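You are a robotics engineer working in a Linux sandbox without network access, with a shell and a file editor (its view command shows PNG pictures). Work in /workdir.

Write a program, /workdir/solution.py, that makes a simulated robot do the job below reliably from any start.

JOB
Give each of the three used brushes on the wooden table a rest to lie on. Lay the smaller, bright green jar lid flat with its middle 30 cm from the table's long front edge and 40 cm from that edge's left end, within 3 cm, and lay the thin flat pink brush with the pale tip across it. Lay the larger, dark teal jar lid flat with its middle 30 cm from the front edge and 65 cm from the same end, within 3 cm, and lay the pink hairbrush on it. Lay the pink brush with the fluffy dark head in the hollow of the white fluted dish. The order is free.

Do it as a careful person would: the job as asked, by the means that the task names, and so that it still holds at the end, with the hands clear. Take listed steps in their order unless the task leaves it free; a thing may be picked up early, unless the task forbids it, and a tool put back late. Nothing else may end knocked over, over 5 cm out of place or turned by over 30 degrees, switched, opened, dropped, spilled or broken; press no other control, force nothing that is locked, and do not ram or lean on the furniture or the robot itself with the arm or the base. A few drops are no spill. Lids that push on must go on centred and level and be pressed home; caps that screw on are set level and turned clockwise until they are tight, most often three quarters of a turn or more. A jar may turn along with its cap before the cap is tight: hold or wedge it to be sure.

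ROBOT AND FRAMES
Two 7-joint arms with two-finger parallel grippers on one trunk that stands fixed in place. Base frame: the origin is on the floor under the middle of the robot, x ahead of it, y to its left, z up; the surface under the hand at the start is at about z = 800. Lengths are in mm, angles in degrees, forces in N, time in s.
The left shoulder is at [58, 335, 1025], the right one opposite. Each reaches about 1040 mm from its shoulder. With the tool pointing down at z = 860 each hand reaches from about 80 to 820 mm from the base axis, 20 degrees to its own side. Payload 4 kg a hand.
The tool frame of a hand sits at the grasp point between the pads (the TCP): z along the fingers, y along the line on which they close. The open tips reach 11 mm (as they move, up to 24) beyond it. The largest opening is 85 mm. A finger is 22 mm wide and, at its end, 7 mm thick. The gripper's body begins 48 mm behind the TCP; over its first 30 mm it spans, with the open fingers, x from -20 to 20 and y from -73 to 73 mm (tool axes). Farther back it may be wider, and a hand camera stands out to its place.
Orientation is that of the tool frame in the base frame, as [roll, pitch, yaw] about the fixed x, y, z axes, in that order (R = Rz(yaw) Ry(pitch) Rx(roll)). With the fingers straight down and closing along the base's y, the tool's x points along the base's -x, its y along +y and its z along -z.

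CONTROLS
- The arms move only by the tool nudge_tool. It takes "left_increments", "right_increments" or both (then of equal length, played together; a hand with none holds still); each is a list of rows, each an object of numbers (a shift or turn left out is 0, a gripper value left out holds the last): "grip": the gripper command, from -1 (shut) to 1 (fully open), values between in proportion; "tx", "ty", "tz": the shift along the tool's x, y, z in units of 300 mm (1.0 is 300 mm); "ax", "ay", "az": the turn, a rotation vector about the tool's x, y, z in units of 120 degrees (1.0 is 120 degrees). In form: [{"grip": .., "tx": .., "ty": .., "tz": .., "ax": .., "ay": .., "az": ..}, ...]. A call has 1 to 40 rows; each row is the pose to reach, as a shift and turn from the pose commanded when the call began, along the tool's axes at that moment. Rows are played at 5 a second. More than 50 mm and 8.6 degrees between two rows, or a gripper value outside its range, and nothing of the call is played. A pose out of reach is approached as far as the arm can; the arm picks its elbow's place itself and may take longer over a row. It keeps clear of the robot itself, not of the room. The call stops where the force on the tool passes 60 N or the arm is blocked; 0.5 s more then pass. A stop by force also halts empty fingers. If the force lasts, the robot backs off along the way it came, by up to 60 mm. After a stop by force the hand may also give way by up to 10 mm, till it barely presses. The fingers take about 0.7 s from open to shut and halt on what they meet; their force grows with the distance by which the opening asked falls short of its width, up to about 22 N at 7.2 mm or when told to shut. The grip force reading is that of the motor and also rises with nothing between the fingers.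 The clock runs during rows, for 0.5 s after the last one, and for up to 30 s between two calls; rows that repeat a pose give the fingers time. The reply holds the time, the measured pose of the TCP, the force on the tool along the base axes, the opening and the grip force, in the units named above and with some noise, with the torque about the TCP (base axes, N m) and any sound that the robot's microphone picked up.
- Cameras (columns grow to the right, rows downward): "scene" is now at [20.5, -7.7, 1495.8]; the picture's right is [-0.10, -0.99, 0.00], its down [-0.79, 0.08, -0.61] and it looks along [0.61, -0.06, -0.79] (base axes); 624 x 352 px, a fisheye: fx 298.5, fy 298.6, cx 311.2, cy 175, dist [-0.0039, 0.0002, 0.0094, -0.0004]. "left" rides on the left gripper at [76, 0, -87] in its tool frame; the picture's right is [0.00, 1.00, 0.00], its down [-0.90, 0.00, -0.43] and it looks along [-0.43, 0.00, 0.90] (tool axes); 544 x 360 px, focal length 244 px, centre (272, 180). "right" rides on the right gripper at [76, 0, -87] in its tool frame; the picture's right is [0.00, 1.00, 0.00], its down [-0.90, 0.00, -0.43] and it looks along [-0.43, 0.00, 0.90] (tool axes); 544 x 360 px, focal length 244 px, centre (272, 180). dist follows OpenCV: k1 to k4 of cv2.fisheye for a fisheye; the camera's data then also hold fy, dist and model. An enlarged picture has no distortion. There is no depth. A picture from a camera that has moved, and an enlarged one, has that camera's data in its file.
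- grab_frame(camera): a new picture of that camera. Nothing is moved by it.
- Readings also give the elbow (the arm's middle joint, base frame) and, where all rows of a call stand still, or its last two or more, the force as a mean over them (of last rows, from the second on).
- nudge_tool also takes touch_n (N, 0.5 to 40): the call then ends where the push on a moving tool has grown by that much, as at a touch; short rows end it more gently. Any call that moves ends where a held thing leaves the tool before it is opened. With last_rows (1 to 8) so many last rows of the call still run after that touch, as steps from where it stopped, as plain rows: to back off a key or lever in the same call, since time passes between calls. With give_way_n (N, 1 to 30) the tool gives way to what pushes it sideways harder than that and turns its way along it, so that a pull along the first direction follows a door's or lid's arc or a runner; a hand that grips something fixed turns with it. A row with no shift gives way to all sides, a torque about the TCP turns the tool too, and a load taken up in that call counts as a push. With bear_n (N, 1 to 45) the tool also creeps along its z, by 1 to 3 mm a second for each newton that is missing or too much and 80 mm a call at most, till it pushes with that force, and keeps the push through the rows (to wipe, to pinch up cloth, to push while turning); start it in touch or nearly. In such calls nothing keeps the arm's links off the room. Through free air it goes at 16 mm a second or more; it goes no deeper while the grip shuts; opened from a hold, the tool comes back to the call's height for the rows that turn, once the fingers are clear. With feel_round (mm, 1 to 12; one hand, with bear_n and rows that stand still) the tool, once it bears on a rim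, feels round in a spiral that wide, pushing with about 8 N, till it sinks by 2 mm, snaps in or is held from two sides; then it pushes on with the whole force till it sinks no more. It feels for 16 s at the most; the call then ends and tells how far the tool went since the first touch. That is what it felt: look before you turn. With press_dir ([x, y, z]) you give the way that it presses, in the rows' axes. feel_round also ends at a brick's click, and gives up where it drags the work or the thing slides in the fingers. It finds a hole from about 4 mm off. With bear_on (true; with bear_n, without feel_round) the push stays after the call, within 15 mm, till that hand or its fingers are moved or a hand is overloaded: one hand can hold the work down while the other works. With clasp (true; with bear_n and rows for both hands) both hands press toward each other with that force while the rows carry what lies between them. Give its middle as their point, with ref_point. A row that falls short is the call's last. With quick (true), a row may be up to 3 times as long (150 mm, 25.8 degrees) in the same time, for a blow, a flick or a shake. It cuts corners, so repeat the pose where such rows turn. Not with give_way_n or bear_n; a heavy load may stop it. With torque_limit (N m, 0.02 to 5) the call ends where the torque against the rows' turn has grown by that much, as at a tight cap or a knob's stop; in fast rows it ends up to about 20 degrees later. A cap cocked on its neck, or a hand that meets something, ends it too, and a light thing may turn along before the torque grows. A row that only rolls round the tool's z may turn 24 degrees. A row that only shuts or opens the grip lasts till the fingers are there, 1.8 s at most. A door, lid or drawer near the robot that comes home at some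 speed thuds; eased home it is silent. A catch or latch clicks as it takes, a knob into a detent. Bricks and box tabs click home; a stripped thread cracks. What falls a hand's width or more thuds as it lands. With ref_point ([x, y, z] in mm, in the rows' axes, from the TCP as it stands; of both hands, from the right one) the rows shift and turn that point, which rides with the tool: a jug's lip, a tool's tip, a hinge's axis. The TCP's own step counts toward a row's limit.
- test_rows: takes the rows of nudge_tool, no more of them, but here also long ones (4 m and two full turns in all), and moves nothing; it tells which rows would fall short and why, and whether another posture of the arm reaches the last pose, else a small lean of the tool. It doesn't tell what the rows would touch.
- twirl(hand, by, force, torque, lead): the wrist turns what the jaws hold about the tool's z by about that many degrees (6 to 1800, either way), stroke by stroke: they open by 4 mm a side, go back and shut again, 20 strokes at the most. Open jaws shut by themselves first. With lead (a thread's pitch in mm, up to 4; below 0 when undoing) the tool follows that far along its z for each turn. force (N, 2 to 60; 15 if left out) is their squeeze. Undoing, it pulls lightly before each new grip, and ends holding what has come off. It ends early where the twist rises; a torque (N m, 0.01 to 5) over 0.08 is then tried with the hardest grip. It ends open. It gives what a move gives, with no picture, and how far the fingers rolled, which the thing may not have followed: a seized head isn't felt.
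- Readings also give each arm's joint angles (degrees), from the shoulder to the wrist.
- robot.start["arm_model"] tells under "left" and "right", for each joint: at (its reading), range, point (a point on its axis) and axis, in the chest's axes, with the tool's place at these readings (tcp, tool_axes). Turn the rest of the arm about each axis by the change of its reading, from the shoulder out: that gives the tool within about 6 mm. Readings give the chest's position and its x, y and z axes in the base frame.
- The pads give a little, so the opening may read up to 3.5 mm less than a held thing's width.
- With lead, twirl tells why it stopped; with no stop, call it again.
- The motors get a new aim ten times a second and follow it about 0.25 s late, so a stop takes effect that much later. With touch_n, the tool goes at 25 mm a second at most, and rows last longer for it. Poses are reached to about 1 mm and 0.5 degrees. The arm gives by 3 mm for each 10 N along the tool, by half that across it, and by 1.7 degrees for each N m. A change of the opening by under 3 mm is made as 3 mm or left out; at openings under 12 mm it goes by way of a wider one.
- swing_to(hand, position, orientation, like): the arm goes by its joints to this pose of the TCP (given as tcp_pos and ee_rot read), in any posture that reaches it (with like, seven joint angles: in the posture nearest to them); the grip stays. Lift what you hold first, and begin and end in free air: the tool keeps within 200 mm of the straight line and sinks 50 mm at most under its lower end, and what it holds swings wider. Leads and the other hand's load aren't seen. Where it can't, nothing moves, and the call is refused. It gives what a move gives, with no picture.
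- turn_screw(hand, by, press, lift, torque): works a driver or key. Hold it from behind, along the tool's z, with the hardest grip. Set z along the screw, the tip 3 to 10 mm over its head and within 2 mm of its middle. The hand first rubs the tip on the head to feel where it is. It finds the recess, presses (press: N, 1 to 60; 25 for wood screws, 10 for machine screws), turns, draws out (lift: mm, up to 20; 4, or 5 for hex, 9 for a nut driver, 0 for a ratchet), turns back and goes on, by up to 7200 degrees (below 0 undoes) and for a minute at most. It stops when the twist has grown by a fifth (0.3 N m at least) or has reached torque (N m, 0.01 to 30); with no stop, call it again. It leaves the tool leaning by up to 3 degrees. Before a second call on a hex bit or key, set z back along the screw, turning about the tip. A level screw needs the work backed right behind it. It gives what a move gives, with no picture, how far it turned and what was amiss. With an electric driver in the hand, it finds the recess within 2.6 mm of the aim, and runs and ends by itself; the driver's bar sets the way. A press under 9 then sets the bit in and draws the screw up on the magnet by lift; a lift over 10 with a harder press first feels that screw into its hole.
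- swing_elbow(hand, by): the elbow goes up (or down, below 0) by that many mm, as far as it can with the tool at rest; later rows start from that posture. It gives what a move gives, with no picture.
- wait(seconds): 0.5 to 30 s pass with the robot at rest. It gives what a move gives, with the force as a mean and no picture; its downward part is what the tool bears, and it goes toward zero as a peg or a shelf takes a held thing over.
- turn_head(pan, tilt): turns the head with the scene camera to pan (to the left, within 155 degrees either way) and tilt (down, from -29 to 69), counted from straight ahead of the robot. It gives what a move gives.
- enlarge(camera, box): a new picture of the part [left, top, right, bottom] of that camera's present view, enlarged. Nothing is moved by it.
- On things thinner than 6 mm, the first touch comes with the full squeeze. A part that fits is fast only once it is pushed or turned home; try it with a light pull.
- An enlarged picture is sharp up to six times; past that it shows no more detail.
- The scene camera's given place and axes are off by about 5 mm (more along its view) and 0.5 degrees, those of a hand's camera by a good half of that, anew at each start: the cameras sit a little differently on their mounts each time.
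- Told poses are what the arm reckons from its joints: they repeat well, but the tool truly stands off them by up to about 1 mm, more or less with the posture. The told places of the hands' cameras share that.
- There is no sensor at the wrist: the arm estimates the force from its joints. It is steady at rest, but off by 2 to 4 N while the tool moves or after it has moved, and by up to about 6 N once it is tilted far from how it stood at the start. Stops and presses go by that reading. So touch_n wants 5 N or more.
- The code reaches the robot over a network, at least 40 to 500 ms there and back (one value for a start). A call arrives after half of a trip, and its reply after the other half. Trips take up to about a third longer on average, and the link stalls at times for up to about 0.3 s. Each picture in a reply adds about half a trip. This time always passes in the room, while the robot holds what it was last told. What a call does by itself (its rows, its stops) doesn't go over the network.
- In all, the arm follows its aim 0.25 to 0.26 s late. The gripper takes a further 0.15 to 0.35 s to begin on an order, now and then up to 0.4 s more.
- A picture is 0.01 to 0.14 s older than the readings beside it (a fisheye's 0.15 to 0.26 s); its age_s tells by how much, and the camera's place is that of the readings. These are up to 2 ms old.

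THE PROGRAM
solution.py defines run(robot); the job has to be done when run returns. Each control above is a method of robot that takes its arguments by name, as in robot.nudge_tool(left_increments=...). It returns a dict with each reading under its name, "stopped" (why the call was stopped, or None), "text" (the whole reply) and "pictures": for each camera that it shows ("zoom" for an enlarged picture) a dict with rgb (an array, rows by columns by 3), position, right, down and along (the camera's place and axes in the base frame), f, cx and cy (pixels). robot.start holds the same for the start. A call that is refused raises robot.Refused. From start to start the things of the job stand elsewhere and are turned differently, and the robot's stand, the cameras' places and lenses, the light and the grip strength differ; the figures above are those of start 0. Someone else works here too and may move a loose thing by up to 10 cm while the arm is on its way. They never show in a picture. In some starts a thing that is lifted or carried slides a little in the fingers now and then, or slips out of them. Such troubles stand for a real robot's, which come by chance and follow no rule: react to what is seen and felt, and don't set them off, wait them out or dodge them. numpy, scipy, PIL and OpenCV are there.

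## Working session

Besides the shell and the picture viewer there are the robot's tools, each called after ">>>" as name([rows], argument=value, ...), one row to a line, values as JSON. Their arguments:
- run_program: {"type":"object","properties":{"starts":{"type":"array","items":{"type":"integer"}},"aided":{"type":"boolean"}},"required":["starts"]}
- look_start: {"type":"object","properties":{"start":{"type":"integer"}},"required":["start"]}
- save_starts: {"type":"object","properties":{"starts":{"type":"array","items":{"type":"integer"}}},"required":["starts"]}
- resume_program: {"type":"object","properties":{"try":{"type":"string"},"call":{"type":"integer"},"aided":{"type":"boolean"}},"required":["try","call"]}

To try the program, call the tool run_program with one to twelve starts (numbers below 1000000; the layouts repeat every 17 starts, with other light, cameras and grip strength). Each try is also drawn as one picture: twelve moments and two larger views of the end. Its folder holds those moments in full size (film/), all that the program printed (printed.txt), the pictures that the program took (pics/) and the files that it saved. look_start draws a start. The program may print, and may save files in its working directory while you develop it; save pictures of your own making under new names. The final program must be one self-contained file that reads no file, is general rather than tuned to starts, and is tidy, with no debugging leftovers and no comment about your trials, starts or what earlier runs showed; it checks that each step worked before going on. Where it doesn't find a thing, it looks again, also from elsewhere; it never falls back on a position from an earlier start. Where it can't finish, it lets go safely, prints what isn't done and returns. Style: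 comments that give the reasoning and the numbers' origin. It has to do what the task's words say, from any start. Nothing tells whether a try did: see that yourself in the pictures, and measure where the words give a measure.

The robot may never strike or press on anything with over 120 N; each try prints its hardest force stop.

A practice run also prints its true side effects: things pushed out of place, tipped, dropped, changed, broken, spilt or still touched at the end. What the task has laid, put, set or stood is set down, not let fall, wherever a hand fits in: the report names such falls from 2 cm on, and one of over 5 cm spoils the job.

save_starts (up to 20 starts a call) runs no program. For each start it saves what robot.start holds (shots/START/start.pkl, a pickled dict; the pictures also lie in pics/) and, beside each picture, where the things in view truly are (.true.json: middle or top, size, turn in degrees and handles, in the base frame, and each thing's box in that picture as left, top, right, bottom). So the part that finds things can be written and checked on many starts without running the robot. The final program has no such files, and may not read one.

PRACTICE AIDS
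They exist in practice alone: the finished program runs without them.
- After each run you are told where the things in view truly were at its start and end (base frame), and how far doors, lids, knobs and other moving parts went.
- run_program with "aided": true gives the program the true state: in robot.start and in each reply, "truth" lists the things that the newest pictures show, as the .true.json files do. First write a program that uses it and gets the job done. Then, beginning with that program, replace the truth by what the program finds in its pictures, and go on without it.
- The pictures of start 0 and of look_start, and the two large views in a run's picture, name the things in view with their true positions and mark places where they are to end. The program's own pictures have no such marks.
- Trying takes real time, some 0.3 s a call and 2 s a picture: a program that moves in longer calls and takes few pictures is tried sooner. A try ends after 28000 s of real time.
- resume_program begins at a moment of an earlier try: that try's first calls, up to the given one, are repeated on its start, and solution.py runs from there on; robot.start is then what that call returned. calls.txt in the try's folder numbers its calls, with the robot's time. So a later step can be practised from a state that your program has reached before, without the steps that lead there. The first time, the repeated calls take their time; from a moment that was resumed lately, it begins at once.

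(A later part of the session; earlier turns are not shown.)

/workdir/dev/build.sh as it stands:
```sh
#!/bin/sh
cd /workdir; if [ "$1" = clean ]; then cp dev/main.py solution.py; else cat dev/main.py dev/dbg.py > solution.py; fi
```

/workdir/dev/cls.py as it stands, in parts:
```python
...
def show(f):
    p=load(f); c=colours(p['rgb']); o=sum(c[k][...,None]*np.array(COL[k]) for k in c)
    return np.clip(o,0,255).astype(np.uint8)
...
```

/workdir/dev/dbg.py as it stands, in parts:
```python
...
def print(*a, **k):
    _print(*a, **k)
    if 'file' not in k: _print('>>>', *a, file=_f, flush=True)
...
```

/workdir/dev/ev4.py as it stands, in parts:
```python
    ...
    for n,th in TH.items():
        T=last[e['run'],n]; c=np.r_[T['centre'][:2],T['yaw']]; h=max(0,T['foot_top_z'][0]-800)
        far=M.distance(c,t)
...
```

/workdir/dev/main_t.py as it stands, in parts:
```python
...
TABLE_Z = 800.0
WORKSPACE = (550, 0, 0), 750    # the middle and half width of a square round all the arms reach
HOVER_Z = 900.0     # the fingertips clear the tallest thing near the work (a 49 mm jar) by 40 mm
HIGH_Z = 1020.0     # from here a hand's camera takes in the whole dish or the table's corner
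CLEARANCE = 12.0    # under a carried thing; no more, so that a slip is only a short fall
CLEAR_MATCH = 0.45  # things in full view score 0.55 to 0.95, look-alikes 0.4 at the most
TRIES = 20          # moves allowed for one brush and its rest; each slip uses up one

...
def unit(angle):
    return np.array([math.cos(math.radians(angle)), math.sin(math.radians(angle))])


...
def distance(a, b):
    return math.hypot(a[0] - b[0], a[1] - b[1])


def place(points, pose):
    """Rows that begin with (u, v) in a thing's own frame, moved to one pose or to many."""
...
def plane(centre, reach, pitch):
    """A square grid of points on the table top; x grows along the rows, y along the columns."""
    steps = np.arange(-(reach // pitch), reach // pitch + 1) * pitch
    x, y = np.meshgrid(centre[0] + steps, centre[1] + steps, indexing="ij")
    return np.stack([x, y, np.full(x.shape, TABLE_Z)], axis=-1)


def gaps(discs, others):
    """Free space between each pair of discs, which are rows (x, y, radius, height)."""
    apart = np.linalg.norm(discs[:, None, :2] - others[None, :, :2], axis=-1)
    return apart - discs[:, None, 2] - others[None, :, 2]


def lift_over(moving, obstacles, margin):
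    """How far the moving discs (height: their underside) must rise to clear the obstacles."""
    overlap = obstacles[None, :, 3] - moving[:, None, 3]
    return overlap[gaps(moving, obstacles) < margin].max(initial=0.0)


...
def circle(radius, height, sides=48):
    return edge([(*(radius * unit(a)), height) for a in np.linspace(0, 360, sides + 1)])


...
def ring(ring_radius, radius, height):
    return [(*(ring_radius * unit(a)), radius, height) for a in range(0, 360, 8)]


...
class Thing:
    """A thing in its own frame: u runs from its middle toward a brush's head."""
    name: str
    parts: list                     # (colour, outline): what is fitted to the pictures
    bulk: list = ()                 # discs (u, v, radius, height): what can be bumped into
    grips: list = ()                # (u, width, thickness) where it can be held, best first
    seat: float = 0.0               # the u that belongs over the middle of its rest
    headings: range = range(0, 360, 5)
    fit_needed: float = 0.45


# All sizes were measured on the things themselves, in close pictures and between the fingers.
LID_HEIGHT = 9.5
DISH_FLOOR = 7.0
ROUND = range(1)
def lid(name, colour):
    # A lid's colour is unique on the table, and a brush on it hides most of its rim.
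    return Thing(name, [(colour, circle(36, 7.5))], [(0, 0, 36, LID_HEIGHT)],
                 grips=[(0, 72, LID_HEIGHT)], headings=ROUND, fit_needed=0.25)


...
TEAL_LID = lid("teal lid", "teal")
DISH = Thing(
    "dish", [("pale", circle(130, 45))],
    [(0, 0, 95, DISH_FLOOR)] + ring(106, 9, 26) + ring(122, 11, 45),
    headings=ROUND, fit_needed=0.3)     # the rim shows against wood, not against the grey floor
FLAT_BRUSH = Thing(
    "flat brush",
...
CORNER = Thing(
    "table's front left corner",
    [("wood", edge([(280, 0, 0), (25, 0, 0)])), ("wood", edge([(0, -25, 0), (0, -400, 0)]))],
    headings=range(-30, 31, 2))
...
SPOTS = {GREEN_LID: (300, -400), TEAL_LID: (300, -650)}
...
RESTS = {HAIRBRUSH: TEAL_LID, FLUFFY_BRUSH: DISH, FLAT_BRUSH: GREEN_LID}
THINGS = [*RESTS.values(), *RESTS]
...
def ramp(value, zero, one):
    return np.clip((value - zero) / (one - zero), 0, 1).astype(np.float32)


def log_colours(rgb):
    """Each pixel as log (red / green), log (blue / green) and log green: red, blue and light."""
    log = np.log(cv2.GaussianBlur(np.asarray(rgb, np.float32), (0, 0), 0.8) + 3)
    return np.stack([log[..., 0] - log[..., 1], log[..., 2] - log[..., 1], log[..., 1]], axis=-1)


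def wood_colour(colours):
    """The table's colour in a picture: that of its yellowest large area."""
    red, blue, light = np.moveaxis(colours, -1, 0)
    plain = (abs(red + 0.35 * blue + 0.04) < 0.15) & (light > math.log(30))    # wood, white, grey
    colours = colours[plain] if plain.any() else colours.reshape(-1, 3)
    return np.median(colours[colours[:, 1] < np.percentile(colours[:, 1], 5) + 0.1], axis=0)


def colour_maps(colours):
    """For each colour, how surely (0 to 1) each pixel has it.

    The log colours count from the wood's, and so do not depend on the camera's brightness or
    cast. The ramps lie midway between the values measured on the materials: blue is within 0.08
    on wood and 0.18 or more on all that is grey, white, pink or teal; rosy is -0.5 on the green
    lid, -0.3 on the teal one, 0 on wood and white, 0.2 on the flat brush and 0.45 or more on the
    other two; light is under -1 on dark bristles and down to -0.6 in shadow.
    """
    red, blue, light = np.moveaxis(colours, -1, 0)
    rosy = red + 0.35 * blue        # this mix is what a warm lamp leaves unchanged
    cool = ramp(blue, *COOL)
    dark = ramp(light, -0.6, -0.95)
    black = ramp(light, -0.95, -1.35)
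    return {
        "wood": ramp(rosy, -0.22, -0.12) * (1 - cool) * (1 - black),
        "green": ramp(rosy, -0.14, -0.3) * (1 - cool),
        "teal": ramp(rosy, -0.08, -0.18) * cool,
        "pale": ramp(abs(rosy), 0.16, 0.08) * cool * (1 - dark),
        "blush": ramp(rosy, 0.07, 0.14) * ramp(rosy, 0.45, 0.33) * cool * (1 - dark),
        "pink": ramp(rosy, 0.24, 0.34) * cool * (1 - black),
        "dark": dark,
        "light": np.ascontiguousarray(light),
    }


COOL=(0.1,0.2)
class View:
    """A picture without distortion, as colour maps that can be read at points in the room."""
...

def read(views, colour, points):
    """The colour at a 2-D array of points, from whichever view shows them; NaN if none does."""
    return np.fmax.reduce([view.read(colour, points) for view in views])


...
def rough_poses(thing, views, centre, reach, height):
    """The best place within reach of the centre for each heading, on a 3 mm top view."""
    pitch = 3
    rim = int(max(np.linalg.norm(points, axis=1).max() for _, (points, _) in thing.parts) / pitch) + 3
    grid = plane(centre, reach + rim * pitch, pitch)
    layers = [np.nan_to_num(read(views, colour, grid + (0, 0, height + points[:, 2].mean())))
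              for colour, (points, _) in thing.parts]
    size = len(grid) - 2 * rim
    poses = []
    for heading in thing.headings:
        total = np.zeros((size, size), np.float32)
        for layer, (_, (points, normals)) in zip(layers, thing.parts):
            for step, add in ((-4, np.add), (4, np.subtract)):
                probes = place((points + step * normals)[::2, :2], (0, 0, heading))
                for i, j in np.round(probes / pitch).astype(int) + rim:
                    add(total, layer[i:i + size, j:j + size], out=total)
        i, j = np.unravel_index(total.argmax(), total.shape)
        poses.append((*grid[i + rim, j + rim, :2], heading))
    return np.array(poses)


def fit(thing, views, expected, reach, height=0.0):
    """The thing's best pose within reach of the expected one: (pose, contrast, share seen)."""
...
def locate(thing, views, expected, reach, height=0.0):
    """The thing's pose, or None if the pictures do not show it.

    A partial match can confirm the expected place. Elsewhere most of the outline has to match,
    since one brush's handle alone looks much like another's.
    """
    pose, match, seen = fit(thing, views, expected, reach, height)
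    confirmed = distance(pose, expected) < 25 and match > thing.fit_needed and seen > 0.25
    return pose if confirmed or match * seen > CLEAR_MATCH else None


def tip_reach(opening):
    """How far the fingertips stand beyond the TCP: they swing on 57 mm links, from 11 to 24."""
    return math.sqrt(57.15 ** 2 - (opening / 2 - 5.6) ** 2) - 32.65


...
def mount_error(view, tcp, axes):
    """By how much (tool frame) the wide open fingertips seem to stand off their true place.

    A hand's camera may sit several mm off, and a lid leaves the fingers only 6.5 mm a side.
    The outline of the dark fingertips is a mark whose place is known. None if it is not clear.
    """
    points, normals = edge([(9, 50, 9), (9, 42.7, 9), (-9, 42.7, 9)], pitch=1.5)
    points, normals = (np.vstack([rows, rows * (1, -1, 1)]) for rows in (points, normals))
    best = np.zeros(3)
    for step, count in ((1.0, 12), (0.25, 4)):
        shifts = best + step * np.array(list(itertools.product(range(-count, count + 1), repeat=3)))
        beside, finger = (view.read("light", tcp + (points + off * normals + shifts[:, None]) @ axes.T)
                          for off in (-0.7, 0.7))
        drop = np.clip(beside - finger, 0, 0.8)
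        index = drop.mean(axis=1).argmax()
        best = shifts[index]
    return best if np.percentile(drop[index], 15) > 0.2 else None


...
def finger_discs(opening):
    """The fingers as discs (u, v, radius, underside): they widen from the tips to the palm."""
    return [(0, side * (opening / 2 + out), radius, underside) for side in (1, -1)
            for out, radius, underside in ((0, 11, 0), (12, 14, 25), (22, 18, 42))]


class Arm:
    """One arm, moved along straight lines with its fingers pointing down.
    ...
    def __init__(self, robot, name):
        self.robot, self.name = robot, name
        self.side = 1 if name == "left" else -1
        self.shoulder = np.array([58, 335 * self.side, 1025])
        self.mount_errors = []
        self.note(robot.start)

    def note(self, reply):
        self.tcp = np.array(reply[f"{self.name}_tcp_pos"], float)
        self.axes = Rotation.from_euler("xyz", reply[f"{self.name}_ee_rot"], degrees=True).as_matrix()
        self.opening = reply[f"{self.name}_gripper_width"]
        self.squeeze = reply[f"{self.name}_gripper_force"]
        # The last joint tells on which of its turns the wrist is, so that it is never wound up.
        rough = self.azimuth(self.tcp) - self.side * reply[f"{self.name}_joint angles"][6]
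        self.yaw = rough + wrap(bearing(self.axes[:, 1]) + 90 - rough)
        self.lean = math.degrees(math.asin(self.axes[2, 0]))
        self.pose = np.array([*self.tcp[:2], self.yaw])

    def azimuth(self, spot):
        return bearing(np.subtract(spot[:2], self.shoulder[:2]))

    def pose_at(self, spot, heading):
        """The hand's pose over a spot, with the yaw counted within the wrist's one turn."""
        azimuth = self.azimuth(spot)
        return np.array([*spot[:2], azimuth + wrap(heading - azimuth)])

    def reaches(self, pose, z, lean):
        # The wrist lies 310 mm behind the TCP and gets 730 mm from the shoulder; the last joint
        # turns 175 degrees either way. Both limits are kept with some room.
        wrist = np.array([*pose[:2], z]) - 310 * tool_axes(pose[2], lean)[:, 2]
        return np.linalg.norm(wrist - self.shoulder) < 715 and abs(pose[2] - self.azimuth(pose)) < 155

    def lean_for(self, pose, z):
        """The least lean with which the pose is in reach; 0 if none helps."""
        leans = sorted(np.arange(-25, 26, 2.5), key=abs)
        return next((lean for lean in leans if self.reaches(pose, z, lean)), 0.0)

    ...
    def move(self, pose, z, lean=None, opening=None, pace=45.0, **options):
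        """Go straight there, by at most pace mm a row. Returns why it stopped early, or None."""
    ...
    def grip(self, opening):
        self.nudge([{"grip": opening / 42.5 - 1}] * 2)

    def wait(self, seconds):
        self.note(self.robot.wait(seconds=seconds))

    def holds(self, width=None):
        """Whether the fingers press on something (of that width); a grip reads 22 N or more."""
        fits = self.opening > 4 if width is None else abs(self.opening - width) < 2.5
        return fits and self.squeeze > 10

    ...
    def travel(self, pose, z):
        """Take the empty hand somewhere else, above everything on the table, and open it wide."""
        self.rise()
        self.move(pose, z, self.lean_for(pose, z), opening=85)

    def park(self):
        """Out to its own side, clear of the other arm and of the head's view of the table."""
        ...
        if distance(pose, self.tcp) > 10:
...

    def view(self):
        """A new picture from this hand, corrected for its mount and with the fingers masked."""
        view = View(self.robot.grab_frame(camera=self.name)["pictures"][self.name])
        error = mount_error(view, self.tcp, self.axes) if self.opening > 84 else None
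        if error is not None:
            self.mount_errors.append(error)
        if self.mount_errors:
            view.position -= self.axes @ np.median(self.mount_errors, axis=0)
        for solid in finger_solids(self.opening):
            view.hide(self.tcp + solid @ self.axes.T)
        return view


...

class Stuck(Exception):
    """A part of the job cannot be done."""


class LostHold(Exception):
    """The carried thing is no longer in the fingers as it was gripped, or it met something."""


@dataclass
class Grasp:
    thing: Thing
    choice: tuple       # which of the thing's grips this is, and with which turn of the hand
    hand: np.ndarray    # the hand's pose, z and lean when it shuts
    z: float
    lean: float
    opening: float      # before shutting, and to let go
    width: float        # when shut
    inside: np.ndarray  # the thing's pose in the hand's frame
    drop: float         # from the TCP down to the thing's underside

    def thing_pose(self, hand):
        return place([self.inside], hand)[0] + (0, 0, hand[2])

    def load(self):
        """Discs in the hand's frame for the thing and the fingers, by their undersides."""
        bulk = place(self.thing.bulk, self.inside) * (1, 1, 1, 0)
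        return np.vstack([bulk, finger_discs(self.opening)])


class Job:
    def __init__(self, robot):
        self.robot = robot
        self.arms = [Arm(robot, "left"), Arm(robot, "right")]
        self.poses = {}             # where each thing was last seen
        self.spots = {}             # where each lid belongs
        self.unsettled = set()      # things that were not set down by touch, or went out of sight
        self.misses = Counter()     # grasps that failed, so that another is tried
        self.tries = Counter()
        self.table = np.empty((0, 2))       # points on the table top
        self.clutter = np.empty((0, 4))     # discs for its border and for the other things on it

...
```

```bash
cd /workdir/dev; cp main_t.py main.py; python3 - <<'E'
s=open('main.py').read()
def rep(a,b,n=1):
    global s
    assert s.count(a)==n,(a,s.count(a))
    s=s.replace(a,b)
rep("COOL=(0.1,0.2)\n","")
rep("ramp(blue, *COOL)","ramp(blue, 0.08, 0.18)")
rep('''CLEAR_MATCH = 0.45  # things in full view score 0.55 to 0.95, look-alikes 0.4 at the most
''','''# How far a thing may end from its goal. A lid is allowed 30 mm, of which measuring may use 10;
# the brushes balance on a lid up to 20 mm off their seats, and have as much room in the dish.
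SLACK = 14.0
''')
rep('''    headings: range = range(0, 360, 5)
    fit_needed: float = 0.45
''','''    headings: range = range(0, 360, 5)
    # The match (0 to 1) that confirms it at the expected place, and that finds it elsewhere.
    # A brush in full view scores 0.6 or more; its handle alone fits another's to 0.4.
    confirmed_by: float = 0.45
    found_by: float = 0.45
''')
rep('''    # A lid's colour is unique on the table, and a brush on it hides most of its rim.
    return Thing(name, [(colour, circle(36, 7.5))], [(0, 0, 36, LID_HEIGHT)],
                 grips=[(0, 72, LID_HEIGHT)], headings=ROUND, fit_needed=0.25)
''','''    # The hairbrush leaves only 0.3 of a lid's rim in sight; the other lid matches to 0.23.
    return Thing(name, [(colour, circle(36, 7.5))], [(0, 0, 36, LID_HEIGHT)],
                 grips=[(0, 72, LID_HEIGHT)], headings=ROUND, confirmed_by=0.18, found_by=0.3)
''')
rep('''DISH = Thing(
    "dish", [("pale", circle(130, 45))],
    [(0, 0, 95, DISH_FLOOR)] + ring(106, 9, 26) + ring(122, 11, 45),
    headings=ROUND, fit_needed=0.3)     # the rim shows against wood, not against the grey floor
''','''# The dish's rim shows against wood but not against the grey floor; nothing else is like it.
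DISH = Thing(
    "dish", [("pale", circle(130, 45))],
    [(0, 0, 95, DISH_FLOOR)] + ring(106, 9, 26) + ring(122, 11, 45),
    headings=ROUND, confirmed_by=0.35, found_by=0.22)
''')
rep('''    plain = (abs(red + 0.35 * blue + 0.04) < 0.15) & (light > math.log(30))    # wood, white, grey
''','''    plain = (abs(red + 0.35 * blue + 0.04) < 0.15) & (light > math.log(30))    # wood, white, grey
''')
rep('''def read(views, colour, points):''','''class Camera:
    """Makes views of one camera's pictures."""

    def __init__(self):
        self.woods = []

    def view(self, picture):
        # A close picture may show no wood at all, so the cast comes from all of them together.
        colours = log_colours(picture["rgb"])
        self.woods.append(wood_colour(colours))
        cast, brightness = np.median(self.woods, axis=0)[:2], self.woods[-1][2]
        return View(picture, colour_maps(colours - (*cast, brightness)))


def read(views, colour, points):''')
rep('''    rim = int(max(np.linalg.norm(points, axis=1).max() for _, (points, _) in thing.parts) / pitch) + 3
''','''    extent = max(np.linalg.norm(points, axis=1).max() for _, (points, _) in thing.parts)
    rim = int(extent / pitch) + 3
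''')
rep('''    A partial match can confirm the expected place. Elsewhere most of the outline has to match,
    since one brush's handle alone looks much like another's.
    """
    pose, match, seen = fit(thing, views, expected, reach, height)
    confirmed = distance(pose, expected) < 25 and match > thing.fit_needed and seen > 0.25
    return pose if confirmed or match * seen > CLEAR_MATCH else None
''','''    A quarter of the outline can confirm the expected place; elsewhere the unseen part counts
    as a miss.
    """
    pose, match, seen = fit(thing, views, expected, reach, height)
    confirmed = distance(pose, expected) < 25 and match > thing.confirmed_by and seen > 0.25
    return pose if confirmed or match * seen > thing.found_by else None
''')
rep('''        shifts = best + step * np.array(list(itertools.product(range(-count, count + 1), repeat=3)))
        beside, finger = (view.read("light", tcp + (points + off * normals + shifts[:, None]) @ axes.T)
                          for off in (-0.7, 0.7))
''','''        shifts = best + step * np.array(list(itertools.product(range(-count, count + 1), repeat=3)))
        outlines = points + shifts[:, None]
        beside, finger = (view.read("light", tcp + (outlines + off * normals) @ axes.T)
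                          for off in (-0.7, 0.7))
''')
rep('''        self.mount_errors = []
''','''        self.camera = Camera()
        self.mount_errors = []
''')
rep('''        self.axes = Rotation.from_euler("xyz", reply[f"{self.name}_ee_rot"], degrees=True).as_matrix()
''','''        rotation = Rotation.from_euler("xyz", reply[f"{self.name}_ee_rot"], degrees=True)
        self.axes = rotation.as_matrix()
''')
rep('''        return np.linalg.norm(wrist - self.shoulder) < 715 and abs(pose[2] - self.azimuth(pose)) < 155
''','''        twist = pose[2] - self.azimuth(pose)
        return np.linalg.norm(wrist - self.shoulder) < 715 and abs(twist) < 155
''')
rep('''        view = View(self.robot.grab_frame(camera=self.name)["pictures"][self.name])
''','''        view = self.camera.view(self.robot.grab_frame(camera=self.name)["pictures"][self.name])
''')
a=s.index('class Stuck(Exception):')
s=s[:a]+'''class Stuck(Exception):
    """A part of the job cannot be done."""


class LostHold(Exception):
    """The carried thing is no longer in the fingers as it was gripped, or it met something."""


@dataclass
class Grasp:
    thing: Thing
    choice: tuple       # which of the thing's grips this is, and with which turn of the hand
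    hand: np.ndarray    # the hand's pose, z and lean when it shuts
    z: float
    lean: float
    opening: float      # before shutting, and to let go
    width: float        # when shut
    inside: np.ndarray  # the thing's pose in the hand's frame
    drop: float         # from the TCP down to the thing's underside

    def thing_pose(self, hand):
        return place([self.inside], hand)[0] + (0, 0, hand[2])

    def height(self, z):
        """That of the thing's underside when the TCP is at z."""
        return z - self.drop - TABLE_Z

    def load(self, opening):
        """Discs in the hand's frame for the thing and the fingers, by their undersides."""
        bulk = place(self.thing.bulk, self.inside) * (1, 1, 1, 0)
        return np.vstack([bulk, finger_discs(opening)])


class Job:
    def __init__(self, robot):
        self.robot = robot
        self.arms = [Arm(robot, "left"), Arm(robot, "right")]
        self.head = Camera()
        self.head_error = np.zeros(2)
        self.poses = {}                     # where each thing is, unless it went out of sight
        self.spots = {}                     # where each lid belongs
        self.table = np.empty((0, 2))       # points on the table top
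        self.clutter = np.empty((0, 4))     # discs for its border and for the other things on it
        self.unsettled = set()              # things that slipped, and so were not set down
        self.misses = Counter()             # grasps that failed, so that another is tried
        self.tries = Counter()

    # ---- what is where

    def support(self, thing, pose):
        """The height of what lies under a thing's middle: the table, a lid or the dish."""
        under = [place(rest.bulk, self.poses[rest]) for rest in RESTS.values()
                 if rest is not thing and rest in self.poses]
        return lift_over(np.array([[*pose[:2], 0, 0]]), np.vstack(under), 0) if under else 0.0

    def bulk(self, thing):
        pose = self.poses[thing]
        return place(thing.bulk, pose) + (0, 0, 0, self.support(thing, pose))

    def obstacles(self, but):
        return np.vstack([self.clutter] + [self.bulk(t) for t in self.poses if t is not but])

    def goal(self, thing):
        """Where the thing's seat belongs, as (x, y, height); None if that is not known."""
        if thing in self.spots:
            return (*self.spots[thing], 0.0)
        rest = RESTS.get(thing)
        if rest in self.poses:
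            return (*self.poses[rest][:2], DISH_FLOOR if rest is DISH else LID_HEIGHT)
        return None

    def in_place(self, thing):
        if thing not in self.poses or thing in self.unsettled:
            return False
        if thing is DISH:
            return True
        goal, seat = self.goal(thing), place([(thing.seat, 0)], self.poses[thing])[0]
        return goal is not None and distance(seat, goal) < SLACK

    def undone(self):
        return [thing for thing in (*SPOTS, *RESTS) if not self.in_place(thing)]

    # ---- looking

    def sight(self, thing, views, expected, reach):
        """Locate a thing that lies somewhere, minding the height of what it lies on."""
        height = self.support(thing, expected)
        pose = locate(thing, views, expected, reach, height)
        if pose is not None and self.support(thing, pose) != height:
            refit = locate(thing, views, pose, 15, self.support(thing, pose))
            return pose if refit is None else refit
        return pose

    def update(self, things, views, expected=None, reach=160):
        """Note where the views show these things, and return those that they do not show.

        The default reach covers the 100 mm by which somebody may have moved a thing.
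        """
        missing = []
        for thing in things:
            near = self.poses[thing] if expected is None else expected
            pose = self.sight(thing, views, near, reach)
            if pose is None:
                missing.append(thing)
            else:
                self.poses[thing] = pose
        return missing

    def look(self, arm, things):
        """Update these things from the hand's camera, and sharpen the others' poses in passing."""
        views = [arm.view()]
        missing = self.update(things, views)
        for other, old in self.poses.items():
            if other not in things and distance(old, arm.tcp) < 250:
                pose, match, seen = fit(other, views, old, 20, self.support(other, old))
                if match * seen > 0.5:
                    self.poses[other] = pose
        return missing

    def survey(self, pan=0):
        """Two enlarged head pictures that together span the table, with the arms out of them."""
        for arm in self.arms:
            arm.park()
        self.robot.turn_head(pan=pan, tilt=55)
        views = [self.head.view(self.robot.enlarge(camera="scene", box=box)["pictures"]["zoom"])
                 for box in ([90, 55, 330, 295], [294, 55, 534, 295])]
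        for view in views:
            view.position[:2] -= self.head_error
        return views

    def overviews(self):
        """Ever other views of the table: the head's, ahead and to each side, then the hands'."""
        for pan in (0, 25, -25):
            yield self.survey(pan)
        for arm in self.arms:
            for spot in itertools.product((400, 620), arm.side * np.array([450, 100])):
                arm.travel(arm.pose_at(spot, arm.azimuth(spot)), HIGH_Z)
                yield [arm.view()]
            arm.park()

    def search(self, things):
        """Look for things over all that the arms can reach; return those that are not found."""
        for views in self.overviews():
            things = self.update(things, views, *WORKSPACE)
            if not things:
                break
        return things

    def arm_for(self, *spots):
        """The arm that is nearer to these spots; the other one makes way."""
        near, far = sorted(self.arms, key=lambda arm: max(distance(s, arm.shoulder) for s in spots))
        far.park()
        return near

    def hover(self, thing, z, turn=0):
        pose = self.poses[thing]
        arm = self.arm_for(pose)
        arm.travel(arm.pose_at(pose, arm.azimuth(pose) + turn), z)
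        return arm

    def find(self, arm, things):
        """See these things anew, from where the hand is or from other sides, or forget them."""
        missing = self.look(arm, things)
        for z, turn in ((HIGH_Z, 0), (HOVER_Z, 100), (HOVER_Z, -100)):
            if missing:
                missing = self.look(self.hover(missing[0], z, turn), missing)
        for thing in missing:
            del self.poses[thing]

    def inspect(self, thing):
        if thing in self.poses:
            self.find(self.hover(thing, HIGH_Z if thing is DISH else HOVER_Z), [thing])

    def correct_head(self):
        """The head may see all things 30 mm off their places; a hand's look tells by how much."""
        rough = {rest: self.poses[rest] for rest in RESTS.values() if rest in self.poses}
        for rest in rough:
            self.inspect(rest)
        errors = [(rough[rest] - self.poses[rest])[:2] for rest in rough if rest in self.poses]
        if errors:
            self.head_error = np.median(errors, axis=0)

    def measure_spots(self, survey):
        """Find the table's corner with the head, then exactly with the left hand.

        The head also sees the table's front face and so puts the edge up to 20 mm too near. The
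        hand looks from over the table top, where no side face shows.
        """
        for views in itertools.chain([survey], self.overviews()):
            rough = locate(CORNER, views, *WORKSPACE)
            if rough is None:
                continue
            arm = self.arm_for(rough)
            for inset, heading in ((130, -135), (160, 135), (100, -45)):
                spot = place([(inset, -inset)], rough)[0]
                arm.travel(arm.pose_at(spot, rough[2] + heading), 1060)
                corner = locate(CORNER, [arm.view()], rough, 45)
                if corner is not None:
                    corner[2] = (corner[2] + rough[2]) / 2      # both are good to half a degree
                    self.spots = {lid: place([uv], corner)[0] for lid, uv in SPOTS.items()}
                    return
        raise Stuck(f"the {CORNER.name} is nowhere to be seen")

    def map_table(self, survey):
        """Note the table's border, and all on it that is neither wood nor a thing of the job."""
        grid = plane(*WORKSPACE, 8)
        wood = read(survey, "wood", grid) > 0.5
        top = ndimage.binary_fill_holes(ndimage.binary_opening(wood))
        cells = grid[ndimage.binary_opening(top & ~wood)]
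        # Nothing tells their height, so they count as a jar's; the border has none.
        others = np.array([(x, y, 5, 50) for x, y, _ in cells]).reshape(-1, 4)
        eye = survey[0].position
        for thing, share in itertools.product(self.poses, (0, 0.5, 1)):
            cover = self.bulk(thing)        # seen from the head, it also covers a strip behind it
            stretch = 1 / (1 - share * cover[:, 3:] / (eye[2] - TABLE_Z))
            cover[:, :2] = eye[:2] + (cover[:, :2] - eye[:2]) * stretch
            others = others[gaps(others, cover).min(axis=1) > 15]
        border = [(x, y, 0, 0) for x, y, _ in grid[ndimage.binary_dilation(top) & ~top]]
        self.clutter = np.vstack([others, np.reshape(border, (-1, 4))])
        self.table = grid[::3, ::3][top[::3, ::3]][:, :2]

    def review(self):
        """Look over everything with the head, and with a hand at what seems to have moved."""
        survey = self.survey()
        seen = {thing: self.sight(thing, survey, pose, 30) for thing, pose in self.poses.items()}
        moved = [thing for thing, pose in seen.items()
                 if pose is None or distance(pose, self.poses[thing]) > SLACK]
        for thing in moved:
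            self.inspect(thing)
        self.map_table(survey)

    # ---- planning

    def plan_grasp(self, arm, thing):
        """The grip that leaves the fingers most room and asks for the least lean and turning."""
        pose = self.poses[thing]
        support = self.support(thing, pose)
        obstacles = self.obstacles(but=thing)
        is_round = thing.headings is ROUND
        heading, turns = (arm.azimuth(pose), range(-90, 91, 15)) if is_round else (pose[2], (0, 180))
        options = []
        for (rank, (u, width, thickness)), turn in itertools.product(enumerate(thing.grips), turns):
            choice, opening = (thing, rank, turn), min(85, width + 30)
            hand = arm.pose_at(place([(u, 0)], pose)[0], heading + turn)
            lean = arm.lean_for(hand, HOVER_Z)
            fingers = place(finger_discs(opening), hand)
            blocked, tight = (max(0, lift_over(fingers, obstacles, m) - support) for m in (3, 20))
            cost = (1000 * (not arm.reaches(hand, HOVER_Z, lean)) + 5 * blocked + 0.2 * tight
                    + 15 * rank + 20 * self.misses[choice]
                    + 2 * abs(lean) + 0.04 * abs(hand[2] - arm.yaw))
            # The shut pads end 1.5 mm over the support, or over a low neighbour if that leaves
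            # them 4 mm to hold. Leaning swings them forward and lowers one corner (11 mm out).
            tip, (cos, sin) = tip_reach(width), unit(lean)
            drop = 1.5 + (blocked if blocked < thickness - 4 else 0) + tip * cos + 11 * abs(sin)
            hand[:2] -= tip * sin * unit(hand[2])
            inside = place([pose - hand], (0, 0, -hand[2]))[0]
            z = TABLE_Z + support + drop
            options.append((cost, Grasp(thing, choice, hand, z, lean, opening, width, inside, drop)))
        return min(options, key=lambda option: option[0])[1]

    def plan_landing(self, arm, grasp, goal):
        """The hand's pose that puts the seat on the goal, turned for room and little else."""
        obstacles = self.obstacles(but=grasp.thing)
        obstacles = obstacles[obstacles[:, 3] > goal[2]]
        seat = place([(grasp.thing.seat, 0)], grasp.inside)
        options = []
        for yaw in arm.yaw + np.arange(-180, 180, 10):
            hand = arm.pose_at(goal[:2] - place(seat, (0, 0, yaw))[0], yaw)
            load = place(grasp.load(grasp.opening), hand)
            in_the_way = obstacles[None, :, 3] > goal[2] + load[:, None, 3]
            room = gaps(load, obstacles)[in_the_way].min(initial=40)
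            cost = (1000 * (not arm.reaches(hand, HOVER_Z, grasp.lean))
                    - room + 0.1 * abs(hand[2] - arm.yaw))
            options.append((cost, hand))
        return min(options, key=lambda option: option[0])[1]

    def blocker(self, thing):
        """Another brush that lies where the thing has to go, or that lies on this lid."""
        needed = [(*self.goal(thing)[:2], 44, 0)] if self.goal(thing) else []
        if thing in SPOTS and thing in self.poses:
            needed.append((*self.poses[thing][:2], 36, 0))
        for brush in RESTS:
            if needed and brush is not thing and brush in self.poses:
                if gaps(np.array(needed), self.bulk(brush)).min() < 0:
                    return brush
        return None

    def free_spot(self, brush):
        """A goal on the bare table for a brush that is in the way: near, and toward the robot."""
        pose = self.poses[brush]
        taken = np.vstack([self.obstacles(but=brush), [(*s, 36, 0) for s in self.spots.values()]])
        for cell in sorted(self.table, key=lambda cell: distance(cell, pose) + 0.5 * cell[0]):
            if gaps(place(brush.bulk, (*cell, pose[2])), taken).min() > 45:
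                return (*cell, 0.0)
        raise Stuck(f"there is no room to put the {brush.name} aside")

    # ---- handling

    def pick(self, arm, thing):
        """Come down on the thing and grip it. Returns the grasp, or None if that failed."""
        arm.travel(self.plan_grasp(arm, thing).hand, HOVER_Z)
        self.find(arm, [thing])
        if thing not in self.poses:
            return None
        grasp = self.plan_grasp(arm, thing)
        if distance(grasp.hand, arm.tcp) > 35 or arm.tcp[2] > HOVER_Z + 5:
            return None     # it was seen from too far off to aim by
        arm.move(grasp.hand, HOVER_Z, grasp.lean, grasp.opening)
        arm.move(grasp.hand, grasp.z, grasp.lean, pace=5, touch_n=7)
        aim = self.poses[thing]
        if self.look(arm, [thing]) or distance(aim, self.poses[thing]) > 8:
            print(f"The {thing.name} is not between the fingers; looking for it again.")
            return None
        if distance(grasp.hand, arm.tcp) < 4 and arm.tcp[2] < grasp.z + 3:
            arm.grip(0)
            if arm.holds() and 0.6 * grasp.width < arm.opening < grasp.width + 8:
                grasp.width = arm.opening
                return grasp
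            arm.grip(grasp.opening)
        print(f"The fingers did not get hold of the {thing.name}; trying again.")
        self.misses[grasp.choice] += 1
        return None

    def check_hold(self, arm, grasp, stopped=None):
        self.poses[grasp.thing] = grasp.thing_pose(arm.pose)
        if not stopped and not arm.holds(grasp.width):
            arm.wait(0.5)   # one more reading, so as not to let go of what is still held
        if stopped or not arm.holds(grasp.width):
            raise LostHold(stopped or "the grip changed")

    def carry(self, arm, grasp, hand):
        """Carry the thing just over what lies on its way, in short legs with a check after each.

        Fingers that lose a brush may catch its bristles; they must not drag it far.
        """
        obstacles = self.obstacles(but=grasp.thing)
        legs = math.ceil(max(1, distance(hand, arm.pose) / 60, abs(hand[2] - arm.yaw) / 30))
        for start, end in itertools.pairwise(np.linspace(arm.pose, hand, legs + 1)):
            swept = place(grasp.load(grasp.width), np.linspace(start, end, 6)).reshape(-1, 4)
            z = TABLE_Z + grasp.drop + lift_over(swept, obstacles, 15) + CLEARANCE
            if z > arm.tcp[2] + 3:
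                self.check_hold(arm, grasp, arm.move(start, z, grasp.lean, pace=15))
            elif z < arm.tcp[2] - 3:
                self.check_hold(arm, grasp, arm.move(start, z, grasp.lean, pace=5, touch_n=8))
            self.check_hold(arm, grasp, arm.move(end, z, grasp.lean, pace=20))

    def lower(self, arm, grasp, height):
        """Lower the thing till it touches, slowly from just over the height where it should."""
        hand, on_table = arm.pose, TABLE_Z + grasp.drop
        if grasp.height(arm.tcp[2]) > height + 8:
            arm.move(hand, on_table + height + 5, pace=5, touch_n=7)
        if arm.holds():
            arm.move(hand, on_table - 4, pace=1.5, touch_n=5)

    def deliver(self, arm, grasp, aside):
        """Set the gripped thing down on its goal or aside; False if it had to go back instead."""
        thing = grasp.thing
        self.carry(arm, grasp, self.plan_landing(arm, grasp, aside or self.goal(thing)))
        # On the way the thing may have slid along the pads, and its rest may have been moved.
        views = [arm.view()]
        pose = locate(thing, views, self.poses[thing], 30, grasp.height(arm.tcp[2]))
        if pose is not None:
            grasp.inside[0] = (pose[:2] - arm.tcp[:2]) @ unit(arm.yaw)
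        if thing in RESTS and not aside:
            self.update([RESTS[thing]], views)
        goal = aside or self.goal(thing)
        self.carry(arm, grasp, self.plan_landing(arm, grasp, goal))
        self.lower(arm, grasp, goal[2])
        self.check_hold(arm, grasp)
        if grasp.height(arm.tcp[2]) < goal[2] + CLEARANCE:
            return True
        print(f"Something is in the way of the {thing.name}; taking it back.")
        unknown = place(grasp.load(grasp.width), arm.pose)
        unknown[:, 3] = grasp.height(arm.tcp[2])
        self.clutter = np.vstack([self.clutter, unknown])
        self.carry(arm, grasp, grasp.hand)
        self.lower(arm, grasp, grasp.height(grasp.z))
        self.check_hold(arm, grasp)
        return False

    def shift(self, thing, aside=None):
        """One try at taking a thing to its goal (or aside), and a look at how it ended."""
        arm = self.arm_for(self.poses[thing], aside or self.goal(thing))
        grasp = self.pick(arm, thing)
        if grasp is None:
            return
        hindered = False
        try:
            hindered = not self.deliver(arm, grasp, aside)
            self.unsettled.discard(thing)
        except (LostHold, self.robot.Refused) as trouble:
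            print(f"Lost the hold on the {thing.name} ({trouble}); taking it up anew.")
            self.unsettled.add(thing)
            hindered = arm.holds(grasp.width)
            if arm.holds():
                self.lower(arm, grasp, 0)
        arm.grip(grasp.opening)
        arm.travel(arm.pose, HOVER_Z)
        rest = RESTS.get(thing)
        near_rest = rest in self.poses and distance(self.poses[rest], arm.tcp) < 200
        self.find(arm, [rest, thing] if near_rest else [thing])
        if hindered:
            self.review()

    def arrange(self, brush, rest):
        """Put the rest on its spot, if it has one, and the brush on the rest."""
        if rest is DISH and not self.in_place(brush):
            self.inspect(DISH)      # the way over its rim has to be known beforehand
        while not (self.in_place(rest) and self.in_place(brush)):
            self.tries[brush] += 1
            if self.tries[brush] > TRIES:
                raise Stuck(f"{TRIES} tries did not get it onto its rest")
            thing = brush if self.in_place(rest) else rest
            if blocker := self.blocker(thing):
                self.shift(blocker, aside=self.free_spot(blocker))
            elif thing in self.poses:
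                self.shift(thing)
            elif self.search([thing]):
                raise Stuck(f"the {thing.name} is nowhere to be seen")

    def work(self):
        self.search(THINGS)
        self.correct_head()
        survey = self.survey()
        self.update(RESTS, survey, *WORKSPACE)      # the brushes, now with the head corrected
        self.map_table(survey)
        self.measure_spots(survey)
        for _ in range(3):
            for brush, rest in RESTS.items():
                try:
                    self.arrange(brush, rest)
                except Stuck as reason:
                    print(f"Leaving the {brush.name} for now: {reason}.")
            self.review()
            if not self.undone():
                return


def run(robot):
    job = Job(robot)
    try:
        job.work()
    except (Stuck, robot.Refused) as reason:
        print(f"Stopping: {reason}.")
    for arm in job.arms:
        arm.park()
    for thing in job.undone():
        print(f"Not done: the {thing.name} is not known to be in its place.")
    if not job.undone():
        print("Done: both lids are on their spots and each brush is on its rest.")
'''
open('main.py','w').write(s)
d=open('dbg.py').read().replace('CLEAR_MATCH','0.5'); open('dbg.py','w').write(d)
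E
awk 'length>100{print FILENAME": "FNR": "length}' main.py; python3 -c "import main"; grep -n "CLEAR_MATCH\|fit_needed" main.py; sed -n '/^def wood_colour/,/^class View/p' main.py | head -50; python3 - <<'E'
import json
for t in json.load(open('/workdir/shots/0/pics/000_scene.true.json')):
    print({k:v for k,v in t.items() if k!='box'})
E
```

```text
main.py: 742: 101
main.py: 760: 101
def wood_colour(colours):
    """The table's colour in a picture: that of its yellowest large area."""
    red, blue, light = np.moveaxis(colours, -1, 0)
    plain = (abs(red + 0.35 * blue + 0.04) < 0.15) & (light > math.log(30))    # wood, white, grey
    colours = colours[plain] if plain.any() else colours.reshape(-1, 3)
    return np.median(colours[colours[:, 1] < np.percentile(colours[:, 1], 5) + 0.1], axis=0)


def colour_maps(colours):
    """For each colour, how surely (0 to 1) each pixel has it.

    The log colours count from the wood's, and so do not depend on the camera's brightness or
    cast. The ramps lie midway between the values measured on the materials: blue is within 0.08
    on wood and 0.18 or more on all that is grey, white, pink or teal; rosy is -0.5 on the green
    lid, -0.3 on the teal one, 0 on wood and white, 0.2 on the flat brush and 0.45 or more on the
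    other two; light is under -1 on dark bristles and down to -0.6 in shadow.
    """
    red, blue, light = np.moveaxis(colours, -1, 0)
    rosy = red + 0.35 * blue        # this mix is what a warm lamp leaves unchanged
    cool = ramp(blue, 0.08, 0.18)
    dark = ramp(light, -0.6, -0.95)
    black = ramp(light, -0.95, -1.35)
    return {
        "wood": ramp(rosy, -0.22, -0.12) * (1 - cool) * (1 - black),
        "green": ramp(rosy, -0.14, -0.3) * (1 - cool),
        "teal": ramp(rosy, -0.08, -0.18) * cool,
        "pale": ramp(abs(rosy), 0.16, 0.08) * cool * (1 - dark),
        "blush": ramp(rosy, 0.07, 0.14) * ramp(rosy, 0.45, 0.33) * cool * (1 - dark),
        "pink": ramp(rosy, 0.24, 0.34) * cool * (1 - black),
        "dark": dark,
        "light": np.ascontiguousarray(light),
    }


class View:Traceback (most recent call last):
  File "<stdin>", line 3, in <module>
AttributeError: 'str' object has no attribute 'items'
```

```bash
cd /workdir/dev; python3 - <<'E'
s=open('main.py').read()
def rep(a,b,n=1):
    global s
    assert s.count(a)==n,(a,s.count(a))
    s=s.replace(a,b)
rep('''        is_round = thing.headings is ROUND
        heading, turns = (arm.azimuth(pose), range(-90, 91, 15)) if is_round else (pose[2], (0, 180))
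''','''        if thing.headings is ROUND:
            heading, turns = arm.azimuth(pose), range(-90, 91, 15)
        else:
            heading, turns = pose[2], (0, 180)
''')
rep('''            z = TABLE_Z + support + drop
            options.append((cost, Grasp(thing, choice, hand, z, lean, opening, width, inside, drop)))
''','''            grasp = Grasp(thing, choice, hand, TABLE_Z + support + drop, lean,
                          opening, width, inside, drop)
            options.append((cost, grasp))
''')
open('main.py','w').write(s)
import json
d=json.load(open('/workdir/shots/0/pics/000_scene.true.json'))
for t in (d if isinstance(d,list) else d[list(d)[-1]]):
    if isinstance(t,dict): print({k:v for k,v in t.items() if k in('name','size','foot_top_z','centre')})
E
./build.sh; python3 -c "import main"
```

```text
{'name': 'lid', 'centre': [530.0, 299.0, 805.0], 'size': [72.0, 72.0, 10.0], 'foot_top_z': [800.0, 809.0]}
{'name': 'wooden table', 'size': [770.0, 510.0]}
{'name': 'flat mask brush', 'centre': [400.0, 249.0, 804.0], 'size': [155.0, 24.0, 8.0], 'foot_top_z': [800.0, 808.0]}
{'name': 'lid', 'centre': [720.0, -251.0, 805.0], 'size': [72.0, 72.0, 10.0], 'foot_top_z': [800.0, 809.0]}
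{'name': 'hairbrush', 'centre': [491.0, 49.0, 820.0], 'size': [234.0, 68.0, 40.0], 'foot_top_z': [798.0, 842.0]}
{'name': 'makeup brush', 'centre': [363.0, -43.0, 816.0], 'size': [173.0, 31.0, 31.0], 'foot_top_z': [800.0, 831.0]}
{'name': 'dish', 'size': [158.0, 158.0]}
{'name': 'pie dish', 'centre': [495.0, -374.0, 822.0], 'size': [252.0, 254.0, 45.0], 'foot_top_z': [800.0, 845.0]}
{'name': 'comb', 'centre': [420.0, 469.0, 802.0], 'size': [175.0, 40.0, 4.0], 'foot_top_z': [800.0, 804.0]}
{'name': 'clay mask jar', 'centre': [776.0, 148.0, 825.0], 'size': [64.0, 64.0, 49.0], 'foot_top_z': [800.0, 849.0]}
```

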